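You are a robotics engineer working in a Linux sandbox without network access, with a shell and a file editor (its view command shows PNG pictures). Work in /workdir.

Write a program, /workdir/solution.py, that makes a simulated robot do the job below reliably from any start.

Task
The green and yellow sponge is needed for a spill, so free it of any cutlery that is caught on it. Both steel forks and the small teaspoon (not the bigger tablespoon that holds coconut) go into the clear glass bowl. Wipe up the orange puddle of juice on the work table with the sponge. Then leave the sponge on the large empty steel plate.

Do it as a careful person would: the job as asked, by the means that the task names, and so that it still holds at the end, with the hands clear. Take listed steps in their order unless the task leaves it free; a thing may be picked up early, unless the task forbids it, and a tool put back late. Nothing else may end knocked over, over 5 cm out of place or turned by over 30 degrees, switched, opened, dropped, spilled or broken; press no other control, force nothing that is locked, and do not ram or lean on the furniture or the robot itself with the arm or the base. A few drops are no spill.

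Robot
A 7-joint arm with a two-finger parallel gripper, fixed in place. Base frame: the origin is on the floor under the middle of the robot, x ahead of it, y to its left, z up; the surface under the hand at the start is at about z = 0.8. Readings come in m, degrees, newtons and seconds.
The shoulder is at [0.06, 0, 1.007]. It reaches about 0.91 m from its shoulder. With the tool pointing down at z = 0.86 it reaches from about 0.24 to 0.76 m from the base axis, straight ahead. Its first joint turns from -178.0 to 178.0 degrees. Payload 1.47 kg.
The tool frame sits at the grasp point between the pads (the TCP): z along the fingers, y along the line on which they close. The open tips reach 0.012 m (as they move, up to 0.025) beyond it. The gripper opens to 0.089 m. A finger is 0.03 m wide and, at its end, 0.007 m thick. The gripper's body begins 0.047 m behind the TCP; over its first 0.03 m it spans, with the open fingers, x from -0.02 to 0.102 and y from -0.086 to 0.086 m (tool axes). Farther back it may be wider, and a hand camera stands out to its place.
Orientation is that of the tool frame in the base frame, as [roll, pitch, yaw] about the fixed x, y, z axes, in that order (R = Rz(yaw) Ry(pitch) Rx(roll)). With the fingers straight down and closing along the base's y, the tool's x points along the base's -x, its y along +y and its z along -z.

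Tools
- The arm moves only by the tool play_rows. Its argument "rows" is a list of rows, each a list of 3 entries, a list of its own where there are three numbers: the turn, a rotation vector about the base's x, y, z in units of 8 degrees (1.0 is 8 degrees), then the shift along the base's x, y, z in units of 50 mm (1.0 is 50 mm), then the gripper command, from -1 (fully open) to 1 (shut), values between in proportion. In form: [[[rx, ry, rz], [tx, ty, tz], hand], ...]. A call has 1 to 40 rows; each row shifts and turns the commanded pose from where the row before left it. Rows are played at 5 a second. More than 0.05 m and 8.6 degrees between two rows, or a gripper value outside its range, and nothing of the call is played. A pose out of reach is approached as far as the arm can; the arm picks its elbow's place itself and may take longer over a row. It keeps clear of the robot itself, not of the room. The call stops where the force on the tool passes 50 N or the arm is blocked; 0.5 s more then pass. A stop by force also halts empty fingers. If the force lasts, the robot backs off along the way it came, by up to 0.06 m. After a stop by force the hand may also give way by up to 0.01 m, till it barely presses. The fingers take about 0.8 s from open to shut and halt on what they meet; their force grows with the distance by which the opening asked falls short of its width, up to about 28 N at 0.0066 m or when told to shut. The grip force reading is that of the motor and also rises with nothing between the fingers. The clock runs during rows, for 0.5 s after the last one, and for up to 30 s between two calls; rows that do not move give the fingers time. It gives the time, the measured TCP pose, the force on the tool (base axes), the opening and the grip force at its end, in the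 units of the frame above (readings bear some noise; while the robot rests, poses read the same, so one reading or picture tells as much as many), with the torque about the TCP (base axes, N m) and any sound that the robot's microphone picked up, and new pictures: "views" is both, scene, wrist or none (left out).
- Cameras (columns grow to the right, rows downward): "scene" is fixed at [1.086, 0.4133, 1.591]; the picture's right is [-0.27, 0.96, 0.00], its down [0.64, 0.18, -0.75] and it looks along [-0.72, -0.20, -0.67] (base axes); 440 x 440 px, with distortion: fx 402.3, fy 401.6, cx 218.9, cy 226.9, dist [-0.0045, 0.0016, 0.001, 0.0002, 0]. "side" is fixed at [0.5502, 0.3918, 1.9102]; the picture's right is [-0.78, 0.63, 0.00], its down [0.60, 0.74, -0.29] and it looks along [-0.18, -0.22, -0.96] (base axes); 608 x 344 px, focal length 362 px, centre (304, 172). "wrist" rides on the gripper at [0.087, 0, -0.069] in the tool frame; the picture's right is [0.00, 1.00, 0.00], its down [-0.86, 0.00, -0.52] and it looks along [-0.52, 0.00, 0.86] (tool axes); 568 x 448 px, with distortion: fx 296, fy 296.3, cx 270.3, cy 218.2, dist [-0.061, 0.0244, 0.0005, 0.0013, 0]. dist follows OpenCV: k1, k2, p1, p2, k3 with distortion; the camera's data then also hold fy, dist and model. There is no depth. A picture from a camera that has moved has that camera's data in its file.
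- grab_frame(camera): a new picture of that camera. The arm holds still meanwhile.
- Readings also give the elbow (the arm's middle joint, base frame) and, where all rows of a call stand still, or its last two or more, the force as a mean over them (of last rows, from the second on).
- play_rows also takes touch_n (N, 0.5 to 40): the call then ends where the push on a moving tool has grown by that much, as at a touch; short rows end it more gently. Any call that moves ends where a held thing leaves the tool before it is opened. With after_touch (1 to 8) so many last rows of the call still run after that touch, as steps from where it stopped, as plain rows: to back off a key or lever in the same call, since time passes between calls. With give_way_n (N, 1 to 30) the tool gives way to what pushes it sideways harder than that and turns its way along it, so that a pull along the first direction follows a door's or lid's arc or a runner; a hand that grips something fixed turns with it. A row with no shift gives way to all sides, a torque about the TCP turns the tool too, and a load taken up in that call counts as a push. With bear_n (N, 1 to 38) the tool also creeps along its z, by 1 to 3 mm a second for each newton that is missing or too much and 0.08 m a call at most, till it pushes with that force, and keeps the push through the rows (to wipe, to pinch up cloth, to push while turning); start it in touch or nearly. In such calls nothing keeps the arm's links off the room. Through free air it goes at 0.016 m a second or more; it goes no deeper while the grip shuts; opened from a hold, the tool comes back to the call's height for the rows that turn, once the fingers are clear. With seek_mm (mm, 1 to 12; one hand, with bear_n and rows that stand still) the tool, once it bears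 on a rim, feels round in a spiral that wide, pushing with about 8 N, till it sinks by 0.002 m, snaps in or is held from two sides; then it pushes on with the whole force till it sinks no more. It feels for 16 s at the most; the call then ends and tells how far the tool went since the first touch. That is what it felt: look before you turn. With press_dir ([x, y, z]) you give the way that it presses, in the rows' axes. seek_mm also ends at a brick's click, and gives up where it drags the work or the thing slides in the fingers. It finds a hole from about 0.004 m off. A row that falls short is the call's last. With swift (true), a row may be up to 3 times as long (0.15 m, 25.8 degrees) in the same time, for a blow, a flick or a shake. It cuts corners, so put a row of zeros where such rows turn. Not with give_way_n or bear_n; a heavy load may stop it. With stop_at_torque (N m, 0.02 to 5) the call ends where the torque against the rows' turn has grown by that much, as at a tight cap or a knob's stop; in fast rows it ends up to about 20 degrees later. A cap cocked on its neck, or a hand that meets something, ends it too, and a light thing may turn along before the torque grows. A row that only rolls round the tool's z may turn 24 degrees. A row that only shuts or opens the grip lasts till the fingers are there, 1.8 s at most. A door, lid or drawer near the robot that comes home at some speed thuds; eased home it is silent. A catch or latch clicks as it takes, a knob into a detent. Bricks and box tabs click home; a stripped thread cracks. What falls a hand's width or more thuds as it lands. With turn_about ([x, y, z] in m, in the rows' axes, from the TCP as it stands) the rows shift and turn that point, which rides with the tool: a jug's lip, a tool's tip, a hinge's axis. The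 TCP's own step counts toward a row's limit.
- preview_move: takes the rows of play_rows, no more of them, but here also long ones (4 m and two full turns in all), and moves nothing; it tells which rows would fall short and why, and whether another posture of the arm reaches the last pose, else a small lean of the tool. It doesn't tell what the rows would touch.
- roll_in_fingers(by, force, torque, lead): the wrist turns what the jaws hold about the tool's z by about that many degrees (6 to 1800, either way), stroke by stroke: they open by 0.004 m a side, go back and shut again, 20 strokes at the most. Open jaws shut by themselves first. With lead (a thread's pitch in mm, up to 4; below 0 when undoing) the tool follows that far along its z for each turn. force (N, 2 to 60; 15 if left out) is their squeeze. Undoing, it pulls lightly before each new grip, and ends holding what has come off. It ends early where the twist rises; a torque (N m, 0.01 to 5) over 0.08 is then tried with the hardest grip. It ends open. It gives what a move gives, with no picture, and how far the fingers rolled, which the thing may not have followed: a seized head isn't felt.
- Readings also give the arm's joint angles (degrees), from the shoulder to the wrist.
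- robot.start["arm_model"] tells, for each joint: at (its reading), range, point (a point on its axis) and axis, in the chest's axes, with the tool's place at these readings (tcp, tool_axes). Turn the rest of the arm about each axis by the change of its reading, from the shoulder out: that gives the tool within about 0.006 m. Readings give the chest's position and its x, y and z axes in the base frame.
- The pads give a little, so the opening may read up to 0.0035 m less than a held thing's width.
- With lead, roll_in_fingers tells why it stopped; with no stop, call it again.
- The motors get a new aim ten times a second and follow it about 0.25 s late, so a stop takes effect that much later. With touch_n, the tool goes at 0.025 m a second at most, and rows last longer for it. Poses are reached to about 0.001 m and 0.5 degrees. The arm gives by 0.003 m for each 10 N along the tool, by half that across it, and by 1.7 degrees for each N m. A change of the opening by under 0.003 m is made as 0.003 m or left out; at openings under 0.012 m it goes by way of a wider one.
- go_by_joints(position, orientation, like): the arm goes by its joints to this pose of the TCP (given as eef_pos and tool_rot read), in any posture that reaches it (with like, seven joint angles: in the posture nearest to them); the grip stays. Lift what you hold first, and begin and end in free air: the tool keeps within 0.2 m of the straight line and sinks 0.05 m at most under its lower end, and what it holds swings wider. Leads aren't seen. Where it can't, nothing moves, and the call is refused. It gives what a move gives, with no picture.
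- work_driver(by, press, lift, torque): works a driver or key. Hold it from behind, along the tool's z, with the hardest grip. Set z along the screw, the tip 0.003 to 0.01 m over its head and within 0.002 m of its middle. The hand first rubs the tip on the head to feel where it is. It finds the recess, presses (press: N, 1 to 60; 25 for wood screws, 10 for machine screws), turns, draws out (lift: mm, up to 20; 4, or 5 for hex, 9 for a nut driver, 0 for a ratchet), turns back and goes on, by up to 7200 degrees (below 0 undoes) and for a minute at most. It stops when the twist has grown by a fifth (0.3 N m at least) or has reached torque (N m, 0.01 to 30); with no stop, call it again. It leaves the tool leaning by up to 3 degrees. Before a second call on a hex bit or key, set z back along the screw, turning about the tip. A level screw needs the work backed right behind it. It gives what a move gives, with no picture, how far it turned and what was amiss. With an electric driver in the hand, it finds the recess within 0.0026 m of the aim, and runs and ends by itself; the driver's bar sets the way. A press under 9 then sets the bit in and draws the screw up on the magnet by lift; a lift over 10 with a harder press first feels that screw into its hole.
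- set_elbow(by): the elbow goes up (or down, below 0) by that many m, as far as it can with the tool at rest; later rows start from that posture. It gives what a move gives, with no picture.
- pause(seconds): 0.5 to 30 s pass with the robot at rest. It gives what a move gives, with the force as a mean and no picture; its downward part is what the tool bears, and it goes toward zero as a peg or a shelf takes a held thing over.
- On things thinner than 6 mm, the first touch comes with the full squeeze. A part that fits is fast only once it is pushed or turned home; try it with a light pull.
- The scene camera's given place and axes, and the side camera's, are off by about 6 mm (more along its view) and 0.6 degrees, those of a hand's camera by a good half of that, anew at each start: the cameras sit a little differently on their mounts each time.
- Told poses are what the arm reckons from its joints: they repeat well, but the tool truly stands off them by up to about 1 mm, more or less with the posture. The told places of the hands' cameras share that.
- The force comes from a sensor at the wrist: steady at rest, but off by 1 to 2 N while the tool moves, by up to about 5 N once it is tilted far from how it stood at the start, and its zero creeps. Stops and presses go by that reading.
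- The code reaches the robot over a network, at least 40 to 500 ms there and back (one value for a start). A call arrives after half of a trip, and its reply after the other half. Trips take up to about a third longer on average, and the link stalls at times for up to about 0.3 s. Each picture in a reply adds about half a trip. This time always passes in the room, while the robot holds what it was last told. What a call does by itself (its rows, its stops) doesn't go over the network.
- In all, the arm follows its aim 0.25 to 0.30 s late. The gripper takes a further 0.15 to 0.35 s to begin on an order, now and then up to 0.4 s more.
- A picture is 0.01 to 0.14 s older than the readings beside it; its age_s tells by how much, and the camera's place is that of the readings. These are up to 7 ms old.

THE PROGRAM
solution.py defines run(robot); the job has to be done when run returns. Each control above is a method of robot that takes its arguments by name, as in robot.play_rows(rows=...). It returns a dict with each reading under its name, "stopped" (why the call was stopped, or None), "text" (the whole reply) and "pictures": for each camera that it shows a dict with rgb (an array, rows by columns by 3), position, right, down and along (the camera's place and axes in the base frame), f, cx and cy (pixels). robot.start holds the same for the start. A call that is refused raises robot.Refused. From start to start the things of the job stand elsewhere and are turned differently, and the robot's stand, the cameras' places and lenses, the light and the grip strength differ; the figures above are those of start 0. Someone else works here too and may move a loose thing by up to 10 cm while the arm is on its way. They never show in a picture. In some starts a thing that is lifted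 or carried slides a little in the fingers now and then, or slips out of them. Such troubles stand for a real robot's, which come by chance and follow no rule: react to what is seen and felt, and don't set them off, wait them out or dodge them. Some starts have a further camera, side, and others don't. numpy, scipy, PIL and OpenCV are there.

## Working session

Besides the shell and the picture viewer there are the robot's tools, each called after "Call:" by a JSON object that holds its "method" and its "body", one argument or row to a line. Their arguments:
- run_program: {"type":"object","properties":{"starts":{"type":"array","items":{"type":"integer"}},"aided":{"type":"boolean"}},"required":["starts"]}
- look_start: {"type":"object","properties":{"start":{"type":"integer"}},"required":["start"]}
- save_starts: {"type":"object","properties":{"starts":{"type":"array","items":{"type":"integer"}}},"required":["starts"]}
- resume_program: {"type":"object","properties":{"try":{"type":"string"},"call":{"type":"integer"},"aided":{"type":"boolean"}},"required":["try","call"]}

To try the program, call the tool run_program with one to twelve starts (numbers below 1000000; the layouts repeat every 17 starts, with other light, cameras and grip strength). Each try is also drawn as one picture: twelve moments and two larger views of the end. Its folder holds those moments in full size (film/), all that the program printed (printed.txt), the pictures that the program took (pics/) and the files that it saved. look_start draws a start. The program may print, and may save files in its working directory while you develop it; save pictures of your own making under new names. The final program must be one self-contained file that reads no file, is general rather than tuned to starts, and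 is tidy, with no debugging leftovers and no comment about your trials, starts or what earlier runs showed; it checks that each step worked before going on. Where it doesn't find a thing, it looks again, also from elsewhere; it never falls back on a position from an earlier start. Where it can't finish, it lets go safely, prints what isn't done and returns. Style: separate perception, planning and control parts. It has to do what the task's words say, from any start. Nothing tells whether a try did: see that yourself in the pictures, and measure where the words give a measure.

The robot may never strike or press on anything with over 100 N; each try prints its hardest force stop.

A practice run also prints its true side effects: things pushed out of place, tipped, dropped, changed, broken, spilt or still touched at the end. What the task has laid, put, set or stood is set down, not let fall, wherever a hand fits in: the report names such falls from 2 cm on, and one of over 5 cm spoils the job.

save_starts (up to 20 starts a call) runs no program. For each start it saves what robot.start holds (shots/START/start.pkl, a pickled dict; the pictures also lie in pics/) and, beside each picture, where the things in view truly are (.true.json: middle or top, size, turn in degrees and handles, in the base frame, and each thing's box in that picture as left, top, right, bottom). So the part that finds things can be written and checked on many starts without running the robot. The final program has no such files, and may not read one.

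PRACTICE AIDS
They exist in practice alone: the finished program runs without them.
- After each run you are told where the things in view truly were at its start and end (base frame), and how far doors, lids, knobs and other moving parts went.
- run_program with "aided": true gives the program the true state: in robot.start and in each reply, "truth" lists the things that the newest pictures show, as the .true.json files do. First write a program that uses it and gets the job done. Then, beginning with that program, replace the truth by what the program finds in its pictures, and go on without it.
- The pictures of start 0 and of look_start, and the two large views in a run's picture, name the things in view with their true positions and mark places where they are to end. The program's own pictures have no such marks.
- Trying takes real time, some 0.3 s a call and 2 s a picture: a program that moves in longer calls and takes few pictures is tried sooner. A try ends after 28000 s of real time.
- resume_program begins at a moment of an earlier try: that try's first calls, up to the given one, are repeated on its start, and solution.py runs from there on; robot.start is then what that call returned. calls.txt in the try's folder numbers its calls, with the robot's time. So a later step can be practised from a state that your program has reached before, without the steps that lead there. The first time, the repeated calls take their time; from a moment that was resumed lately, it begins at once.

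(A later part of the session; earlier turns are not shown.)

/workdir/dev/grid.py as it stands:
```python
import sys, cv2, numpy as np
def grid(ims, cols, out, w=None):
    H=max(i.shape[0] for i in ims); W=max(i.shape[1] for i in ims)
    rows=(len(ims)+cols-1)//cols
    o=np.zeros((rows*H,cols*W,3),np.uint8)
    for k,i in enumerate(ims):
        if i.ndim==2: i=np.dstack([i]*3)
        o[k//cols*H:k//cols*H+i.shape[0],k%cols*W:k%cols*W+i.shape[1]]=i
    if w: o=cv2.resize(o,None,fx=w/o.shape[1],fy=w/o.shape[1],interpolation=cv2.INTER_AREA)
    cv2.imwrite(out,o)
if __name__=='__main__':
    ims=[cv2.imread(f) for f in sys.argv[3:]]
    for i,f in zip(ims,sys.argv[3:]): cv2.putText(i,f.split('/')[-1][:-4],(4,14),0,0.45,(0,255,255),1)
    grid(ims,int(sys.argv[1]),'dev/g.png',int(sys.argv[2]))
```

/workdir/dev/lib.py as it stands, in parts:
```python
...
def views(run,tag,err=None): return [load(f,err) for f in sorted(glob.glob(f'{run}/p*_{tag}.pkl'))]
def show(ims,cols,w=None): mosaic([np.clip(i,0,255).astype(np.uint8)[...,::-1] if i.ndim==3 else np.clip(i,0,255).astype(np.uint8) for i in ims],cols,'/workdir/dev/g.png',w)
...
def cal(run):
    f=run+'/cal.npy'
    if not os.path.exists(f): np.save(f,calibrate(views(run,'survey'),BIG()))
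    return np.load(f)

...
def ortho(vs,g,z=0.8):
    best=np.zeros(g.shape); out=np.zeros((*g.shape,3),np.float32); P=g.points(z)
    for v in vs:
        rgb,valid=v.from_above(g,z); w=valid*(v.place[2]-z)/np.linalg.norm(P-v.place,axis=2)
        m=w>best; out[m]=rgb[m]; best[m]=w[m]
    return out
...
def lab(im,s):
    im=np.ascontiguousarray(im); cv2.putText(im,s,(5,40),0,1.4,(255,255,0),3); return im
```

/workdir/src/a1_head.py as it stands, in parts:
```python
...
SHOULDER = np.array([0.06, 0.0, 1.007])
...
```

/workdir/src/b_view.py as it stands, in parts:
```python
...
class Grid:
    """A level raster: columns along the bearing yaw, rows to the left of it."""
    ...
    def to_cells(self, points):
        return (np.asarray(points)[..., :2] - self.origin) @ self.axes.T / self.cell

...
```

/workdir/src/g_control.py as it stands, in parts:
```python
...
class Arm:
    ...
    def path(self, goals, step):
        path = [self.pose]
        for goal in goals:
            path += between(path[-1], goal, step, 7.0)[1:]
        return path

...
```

```bash
cd /workdir && cat dev/hooks.py dev/slip.py; ls; ls dev | head -80; ls runs 2>/dev/null | tail -30
```

```text
# ---------------- development hooks ----------------
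import pickle as _pk, traceback as _tb, time as _time
_LOG = open('log.txt', 'w'); _N = [0]; _ARM = [None]
def _log(*a):
    t = _ARM[0].reading['t'] if _ARM[0] else 0
    print('%6.1f' % t, *a, file=_LOG, flush=True)
def _fmt(x):
    if isinstance(x, Piece): return '%s(%.2f %s %.0f o%d)' % (x.kind.name, x.score, x.place.round(3).tolist(), wrap(x.yaw), next((r for r, o in zip((0, 180, 97, -97, 50, -50), any_way_up(x.kind)) if o is x.outline), -1))
    if isinstance(x, Pose): return 'Pose(%s h%.0f p%.0f r%.0f)' % (x.place.round(3).tolist(), x.heading, x.pitch, x.roll)
    if isinstance(x, Sponge): return 'Sponge(%s %.0f %.2f)' % (x.place.round(3).tolist(), x.yaw, x.bare)
    if isinstance(x, np.ndarray): return str(x.round(3).tolist()) if x.size < 7 else 'arr(%d)' % (x.sum() if x.dtype == bool else len(x))
    if isinstance(x, (list, tuple)): return '[' + ' '.join(_fmt(i) for i in x[:5]) + ']'
    if isinstance(x, (float, np.floating)): return '%.3f' % x
    return str(x)[:90]
def _wrap(owner, name, extra=None):
    f = owner[name] if isinstance(owner, dict) else getattr(owner, name)
    def g(*a, **k):
        r = f(*a, **k); _log(name, _fmt(r) if r is not None or not extra else '', extra(*a) if extra else ''); return r
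    if isinstance(owner, dict): owner[name] = g
    else: setattr(owner, name, g)
def _look(self):
    import sys
    _ARM[0] = self
    r = self.robot.grab_frame(camera='wrist'); p = r['pictures']['wrist']; _N[0] += 1
    fr = sys._getframe(1)
    while fr.f_code.co_name in ('look_from', '<listcomp>', 'g', 'look_into_bowl', 'look_from_both_sides'): fr = fr.f_back
    tag = fr.f_code.co_name.replace('_', '')
    _pk.dump(dict(p, cam='wrist', pos=self.pose.place, R=self.pose.axes, width=self.reading['width'], held=self.held, truth=r.get('truth')), open('p%03d_%s.pkl' % (_N[0], tag), 'wb'))
    if self.mounting is not None: np.save('cal.npy', self.mounting)
    if tag != 'survey': _log('   pic', _N[0], tag, ' '.join('%s%s' % (t['name'][:4], np.round(t['centre'], 3).tolist()) for t in r.get('truth') or [] if t['name'] in ('fork', 'teaspoon', 'sponge') and apart(t['centre'], self.pose.place) < 0.12))
    return View(p, (self.pose, self.reading['width'], self.held), self.mounting)
Arm.look = _look
_st = lambda a, *x: '%s F%s w%.4f g%.1f' % (_fmt(a.pose), a.reading['wrist_force'], a.reading['width'], a.reading['grip_force'])
_wrap(Arm, 'feel_down', lambda a, goal, *x: _st(a) + ' goal z %.3f' % goal.place[2]); _wrap(Arm, 'grip', _st); _wrap(Arm, 'rub', _st); _wrap(Arm, 'take_posture', lambda a, *x: a.reading['joint angles'])
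for _n in ('follow', 'first_in_reach', 'dish_shift', 'go_over'): _wrap(Job, _n)
for _n in ('find_in_bowl', 'find_sponge', 'find_puddle', 'plan_wipe'): _wrap(globals(), _n)
_wrap(Spill, 'left_in')
_wrap(Scene, 'note', lambda s, *a: '%s %s %s %s' % (_fmt(list(s.dishes.values())), _fmt(s.loose), _fmt(s.tablespoon), _fmt(s.puddle.mean(0)) if s.puddle is not None else None))
_reaches = Arm.reaches
def _r(self, goal):
    ok = _reaches(self, goal)
    if not ok: _log('   unreachable', _fmt(goal))
    return ok
Arm.reaches = _r
def _si(self, msg):
    Exception.__init__(self, msg); a = _ARM[0]; _log('SETBACK', msg, _st(a) if a else ''); print('setback t=%.0f pic%d:' % (a.reading['t'] if a else 0, _N[0]), msg[:80])
Setback.__init__ = _si
_tp = Arm.take_posture
class _Spy:
    def __init__(s, r): s.r = r
    def __getattr__(s, n): return getattr(s.r, n)
    def go_by_joints(s, **k):
        try: return s.r.go_by_joints(**k)
        except s.r.Refused as e: _log('REFUSED', str(e)[:300], k); raise
_ai = Arm.__init__
def _ai2(self, robot): _ai(self, _Spy(robot))
Arm.__init__ = _ai2
_EL = [9, 0]
_play = Arm.play
def _p(self, path, **o):
    _ARM[0] = self
    try: return _play(self, path, **o)
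    finally:
        e = self.reading['elbow'][2]
        if e < _EL[0]: _EL[:] = e, self.reading['t']
        if e < 1.03 or abs(self.reading['joint angles'][0]) > 150: _log('   elbow', self.reading['elbow'], self.reading['joint angles'], _fmt(self.pose))
Arm.play = _p
_run = run
def run(robot):
    try: _run(robot)
    except Exception: _log(_tb.format_exc()); print(_tb.format_exc()[-700:])
    _log('END cpu', _time.process_time(), 'lowest elbow', _EL)
_play3 = Arm.play
def _p3(self, path, **o):
    h = self.held is not None; w = self.reading['width']
    try: return _play3(self, path, **o)
    finally:
        r = self.reading
        if h and (abs(r['width'] - w) > 0.0008 or (r['stopped'] and 'changed by' not in r['stopped'])): _log('   held', 'w %.4f->%.4f g%.1f' % (w, r['width'], r['grip_force']), _fmt(path[0]), '->', _fmt(self.pose), str(r['stopped'])[:150], [l for l in r['text'].split('\n') if 'sound' in l.lower()])
Arm.play = _p3

import os as _os, random as _rnd
_rnd.seed(_os.urandom(8))
_SL = dict(n=0, last=None, todo={})
def _plan():
    which = _rnd.sample([1, 2, 3], 1) + ['sponge'] * (_rnd.random() < 0.7)
    for w in which: _SL['todo'][w] = (_rnd.choice([0, 1, 2, 2, 2]), _rnd.uniform(0.15, 0.85))
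    print('slips', _SL['todo'])
_play2 = Arm.play
def _p2(self, path, **o):
    if _SL['last'] is None and not _SL['n']: _plan(); _SL['last'] = 0
    if self.held is not None:
        if self.held is not _SL['last']: _SL['last'] = self.held; _SL['n'] += 1; _SL['k'] = -1
        _SL['k'] += 1
        key = 'sponge' if self.reading['width'] > 0.03 else _SL['n']
        if key in _SL['todo'] and _SL['todo'][key][0] == _SL['k']:
            frac = _SL['todo'].pop(key)[1]; cut = max(2, int(len(path) * frac))
            _play2(self, path[:cut], **o)
            w = 1 - 2 * min(self.reading['width'] + 0.02, FULLY_OPEN) / FULLY_OPEN
            self.robot.play_rows(rows=[[[0, 0, 0], [0, 0, 0], w]] * 5)
            self.reading = self.robot.play_rows(rows=[[[0, 0, 0], [0, 0, 0], self.finger_command]] * 5)
            _log('DEV SLIP', key, _fmt(self.pose))
            return _play2(self, path[cut - 1:] if cut < len(path) and self.is_gripping else [self.pose, self.pose], **o)
    return _play2(self, path, **o)
Arm.play = _p2
dev
log.txt
pics
runs
shots
solution.py
src
start0
aided.py
base.py
build.sh
cam.py
ed.py
exp1.py
exp2.py
exp3.py
exp4.py
exp5.py
exp6.py
f.sh
final_v1.py
fitprof.py
g.png
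grid.py
hooks.py
ident.pk
ident2.pk
lib.py
m0.png
m1.png
m2.png
m3.png
m4.png
m5.png
mont.py
moved.py
onside.py
slip.py
t1.py
t10.py
t11.py
t12.py
t13.py
t14.py
t15.py
t16.py
t17.py
t18.py
t19.py
t2.py
t20.py
t21.py
t22.py
t23.py
t24.py
t25.py
t26.py
t26b.py
t27.py
t28.py
t29.py
t3.py
t30.py
t31.py
t32.py
t33.py
t34.py
t35.py
t36.py
t37.py
t38.py
t39.py
t4.py
t40.py
t41.py
t42.py
t43.py
t44.py
t45.py
t5.py
t6.py
t7.py
t8.py
t9.py
wipes.py
017_start9
018_start24
018_start26
018_start27
018_start28
018_start29
018_start30
018_start43
018_start60
019_start31
019_start32
019_start33
019_start34
019_start35
019_start36
020_start36
021_start36
022_start1700
022_start1701
022_start1702
022_start1703
022_start1704
022_start1705
022_start1706
022_start1707
022_start1708
023_start1701
023_start1702
023_start1705
023_start1706
```

```bash
cd /workdir && cat src/c_edges.py
```

```text
# ======================================================================================
# Perception: things known by their outline
# ======================================================================================

EDGE_DIRECTIONS = 12
ALL_YAWS = np.arange(0, 360, 3)
DISH_FIT = 0.27
OPPONENT_COLOURS = np.array([[1 / 3, 1 / 3, 1 / 3], [1.0, 0.0, -1.0], [-0.7, 1.4, -0.7]], np.float32)


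def edge_strength(rgb, cell):
    """For each direction, how much an edge across it stands out from its surroundings (about 0 to 1)."""
    colours = blur(rgb @ OPPONENT_COLOURS.T, 0.6)
    dx, dy = (cv2.Sobel(colours, cv2.CV_32F, *order, ksize=1) for order in ((1, 0), (0, 1)))
    offsets = np.moveaxis(np.indices((13, 13))[::-1] - 6, 0, -1)
    length = min(0.003 / cell, 3.0)
    layers = []
    for k in range(EDGE_DIRECTIONS):
        normal, tangent = (unit(180 * k / EDGE_DIRECTIONS + turn)[:2] for turn in (0, 90))
        streak = np.exp(-0.5 * ((offsets @ normal / 0.5) ** 2 + (offsets @ tangent / length) ** 2))
        step = cv2.filter2D(cv2.addWeighted(dx, normal[0], dy, normal[1], 0), -1, streak / streak.sum())
        size = np.sqrt(cv2.transform(step * step, np.ones((1, 3))))
        span = int(0.04 / cell) | 1
        usual = cv2.blur(size, (span, span)) + 2
        layers.append((size - usual) / (size + usual))
    return 2 * np.array(layers)


class Edges:
    """Edges of several views on one grid, for any height."""
    LEVEL = 0.004

    def __init__(self, views, grid):
        self.views, self.grid, self.levels = views, grid, {}

    def at(self, z):
        level = round((z - TABLE_Z) / self.LEVEL)
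        if level not in self.levels:
            self.levels[level] = fuse(self.views, self.grid, TABLE_Z + level * self.LEVEL,
                                      lambda rgb: edge_strength(rgb, self.grid.cell), EDGE_DIRECTIONS)
        return self.levels[level]

    def fit(self, outline, base, yaw):
        """How well the outline fits, for each cell as its middle, on a support at height base."""
        rows, columns = self.grid.shape
        score = np.zeros((rows, columns), np.float32)
        turn = yaw - self.grid.yaw
        shifts = np.rint(outline.marks[:, :2] @ level_axes(turn)[:2, :2] / self.grid.cell)
        for (du, dv), (_, _, height, normal, weight) in zip(shifts.astype(int), outline.marks):
            if abs(du) < columns and abs(dv) < rows:
                layer = self.at(base + height)[round((normal + turn) * EDGE_DIRECTIONS / 180) % EDGE_DIRECTIONS]
                source = layer[max(dv, 0):rows + min(dv, 0), max(du, 0):columns + min(du, 0)]
                target = score[max(-dv, 0):rows - max(dv, 0), max(-du, 0):columns - max(du, 0)]
                cv2.scaleAdd(source, weight, target, target)
        return score / np.maximum(outline.marks[:, 4], 0).sum()

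    def search(self, outline, base, yaws=(0.0,), count=1, spacing=0.03, allowed=None):
        """The best (score, place, yaw) of an outline, at most one within each spacing."""
        best = np.full(self.grid.shape, -1, np.float32)
        best_yaw = np.zeros(self.grid.shape, np.float32)
        for yaw in yaws:
            score = self.fit(outline, base, yaw)
            best_yaw[score > best] = yaw
            np.maximum(best, score, best)
        if allowed is not None:
            best[~allowed] = -1
        found = []
        for _ in range(count):
            _, score, _, cell = cv2.minMaxLoc(best)
            found.append((score, at_height(self.grid.to_world(cell), base), float(best_yaw[cell[::-1]])))
            cv2.circle(best, cell, int(spacing / self.grid.cell), -1, -1)
        return found


def find_dish(edges, dish, allowed=None):
    """The dish's place on the table, or None."""
    score, place, _ = edges.search(dish.outline, TABLE_Z, allowed=allowed)[0]
    seen = np.any([view.sees(place + dish.outline.points) for view in edges.views], axis=0).mean()
    return place if score > DISH_FIT * max(seen, 0.5) else None


def face_up(kind):
    return [kind.face_up]


def any_way_up(kind):
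    """The shapes of a piece that may have tumbled."""
    return [kind.face_up, *kind.tumbled]


def leaning(kind):
    """The shapes of a piece at rest in the bowl: on its bottom, head down or up, or tumbled on top of others."""
    return ([kind.face_up.sloped(slope) for slope in (kind.rest_slope - 3, kind.rest_slope - 12, -kind.rest_slope)]
            + [outline.sloped(kind.rest_slope - 7) for outline in kind.tumbled])


def match_cutlery(edges, kind, shapes, base, yaws, allowed, count=1):
    """The best fits of each shape of a kind, good or not."""
    return [Piece(kind, outline, place, yaw, score) for outline in shapes(kind)
            for score, place, yaw in edges.search(outline, base, yaws, count, 0.015, allowed)]


def best_of(pieces):
    return max(pieces, key=lambda piece: piece.evidence)


def refit(piece, views, reach, turn, shapes=None, cell=0.001):
    """The best fit of this kind of piece within reach and turn of where it is thought to lie."""
    grid = Grid(piece.place, (0.25 + 2 * reach, 0.08 + 2 * reach), cell, piece.yaw)
    offsets = np.abs((grid.points(piece.place[2]) - piece.place) @ level_axes(piece.yaw).T)
    allowed = (offsets[..., 0] <= reach) & (offsets[..., 1] <= min(reach, 0.014))
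    return best_of(match_cutlery(Edges(views, grid), piece.kind, shapes or (lambda kind: [piece.outline]),
                                 piece.place[2], piece.yaw + np.linspace(-turn, turn, 13), allowed))


def stands_out(piece, view):
    """By how many grey levels the handle differs more from its two sides than they do from each other."""
    line = np.array([piece.spot(along) for along in np.linspace(-0.42, 0.05, 16) * piece.kind.length])
    sides = line + np.multiply.outer([-0.011, -0.002, 0.0, 0.002, 0.011], unit(piece.yaw + 90))[:, None]
    left, *middle, right = sample(view.rgb, view.project(sides)) @ OPPONENT_COLOURS.T
    detour = np.linalg.norm(middle - left, axis=-1) + np.linalg.norm(middle - right, axis=-1)
    return np.median((detour.max(0) / 2 - np.linalg.norm(left - right, axis=-1)) * view.sees(line))


def is_credible(piece, views):
    """Whether the outline fits well and its handle is more than a mere edge, such as the table's."""
    nearest = sorted(views, key=lambda view: apart(view.place, piece.place) - view.sees(piece.points).mean())[:2]
    return (piece.score > piece.kind.least_fit + piece.outline.doubt
            and any(stands_out(piece, view) > 4 for view in nearest))


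def head_fit(piece, views):
    marks = piece.outline.marks
    head = Outline(marks[marks[:, 0] > 0.14 * piece.kind.length])
    return refit(replace(piece, outline=head), views, 0.002, 0.5).score


def is_distinct(piece, views):
    """Whether both the whole and its head fit as well as those of a real piece do in a look from close by."""
    return piece.score > 0.46 and head_fit(piece, views) > 0.22


def identify(piece, views):
    """The piece, or the big spoon if that fits the same thing about as well; the head counts twice."""
    spoon = best_of([refit(replace(piece, kind=TABLESPOON, yaw=piece.yaw + turn), views, 0.04, 6, face_up, 0.0015)
                     for turn in (0, 180)])
    lead = piece.score - spoon.score + head_fit(piece, views) - head_fit(spoon, views)
    return piece if lead > 0.1 else spoon


def confirm(piece, view):
    """The piece as a new view shows it, or None if it is not there."""
    piece = refit(piece, [view], 0.012, 9, any_way_up, 0.0015)
    return piece if is_distinct(piece, [view]) and identify(piece, [view]) is piece else None


def assign(candidates, wanted, taken=()):
    """For the wanted kinds, the best candidates that explain different things."""
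    kept, wanted = [], list(wanted)
    for piece in sorted(candidates, key=lambda piece: -piece.evidence):
        if piece.kind in wanted and not any(piece.coincides(other) for other in (*taken, *kept)):
            kept.append(piece)
            wanted.remove(piece.kind)
    return kept


def cutlery_candidates(edges, kinds, shapes, allowed, sponge):
    """Credible fits of these kinds in the allowed cells, on the table or on the sponge, or of the big spoon."""
    supports = [(edges, TABLE_Z, allowed)]
    if sponge is not None:
        top = Edges(edges.views, Grid(sponge.place, (0.33, 0.33), 0.0015))
        supports = [(edges, TABLE_Z, allowed & ~sponge.covers(edges.grid.points(TABLE_Z))),
                    (top, SPONGE_TOP - 0.004, sponge.covers(top.grid.points(SPONGE_TOP), 0.014))]
    pieces = []
    for kind in dict.fromkeys(kinds):
        hints = [piece for support, base, cells in supports
                 for piece in match_cutlery(support, kind, shapes, base, ALL_YAWS, cells, 4)]
        pieces += [refit(hint, edges.views, 0.006, 3, cell=0.0015)
                   for hint in assign(hints, [kind] * 5) if hint.score > 0.7 * kind.least_fit]
    pieces = [piece for piece in pieces if is_credible(piece, edges.views)]
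    return [identify(piece, edges.views) for piece in assign(pieces, [FORK, TEASPOON] * 5)]


def find_in_bowl(view, bowl, kind, stowed):
    """The best fit of one more piece of this kind in the bowl, or None."""
    edges = Edges([view], Grid(bowl, (0.3, 0.3), 0.0015))
    allowed = apart(edges.grid.points(0.0), bowl) < 0.055
    hints = match_cutlery(edges, kind, leaning, TABLE_Z + kind.rest_height, ALL_YAWS, allowed, 4)
    fits = [refit(hint, [view], 0.004, 3) for hint in assign(hints, [kind] * 6, stowed)]
    sure = [piece for piece in fits if piece.score > kind.least_fit + 2 * piece.outline.doubt]
    return next(iter(assign(sure, [kind], stowed)), None)
```

```bash
cd /workdir && cat > dev/t46.py <<'E'
exec(open('/workdir/dev/lib.py').read())
runs=sorted(glob.glob('/workdir/runs/01[6-9]_*')+glob.glob('/workdir/runs/02*'))
runs=[r for r in runs if glob.glob(r+'/p*_survey.pkl')]
print([(os.path.basename(r),int(r.split('start')[1])%17) for r in runs])
allr=[r for r in sorted(glob.glob('/workdir/runs/*')) if len(glob.glob(r+'/p*_survey.pkl'))>=8]
by={}
for r in allr: by[int(r.split('start')[1])%17]=r
print(len(by),{k:os.path.basename(v) for k,v in sorted(by.items())})
pickle.dump(by,open('/workdir/dev/by.pk','wb'))
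ims=[]
for k in sorted(by)[:6]:
    r=by[k]; vs=views(r,'survey',cal(r))[:8]
    g=Grid((0.35,0.1),(1.2,1.6),0.003)
    im=ortho(vs,g); c=g.to_cells(SHOULDER).round().astype(int); cv2.circle(im,tuple(c),5,(255,0,0),-1)
    ims.append(lab(im,str(k)))
show(ims,3)
E
python3 dev/t46.py
```

```text
[('017_start10', 10), ('017_start11', 11), ('017_start6', 6), ('017_start7', 7), ('017_start8', 8), ('017_start9', 9), ('018_start24', 7), ('018_start26', 9), ('018_start27', 10), ('018_start28', 11), ('018_start29', 12), ('018_start30', 13), ('018_start43', 9), ('018_start60', 9), ('019_start31', 14), ('019_start32', 15), ('019_start33', 16), ('019_start34', 0), ('019_start35', 1), ('019_start36', 2), ('023_start1701', 1), ('023_start1702', 2), ('023_start1705', 5), ('023_start1706', 6)]
17 {0: '019_start34', 1: '023_start1701', 2: '023_start1702', 3: '015_start3', 4: '015_start4', 5: '023_start1705', 6: '023_start1706', 7: '018_start24', 8: '017_start8', 9: '018_start60', 10: '018_start27', 11: '018_start28', 12: '018_start29', 13: '018_start30', 14: '019_start31', 15: '019_start32', 16: '019_start33'}
```

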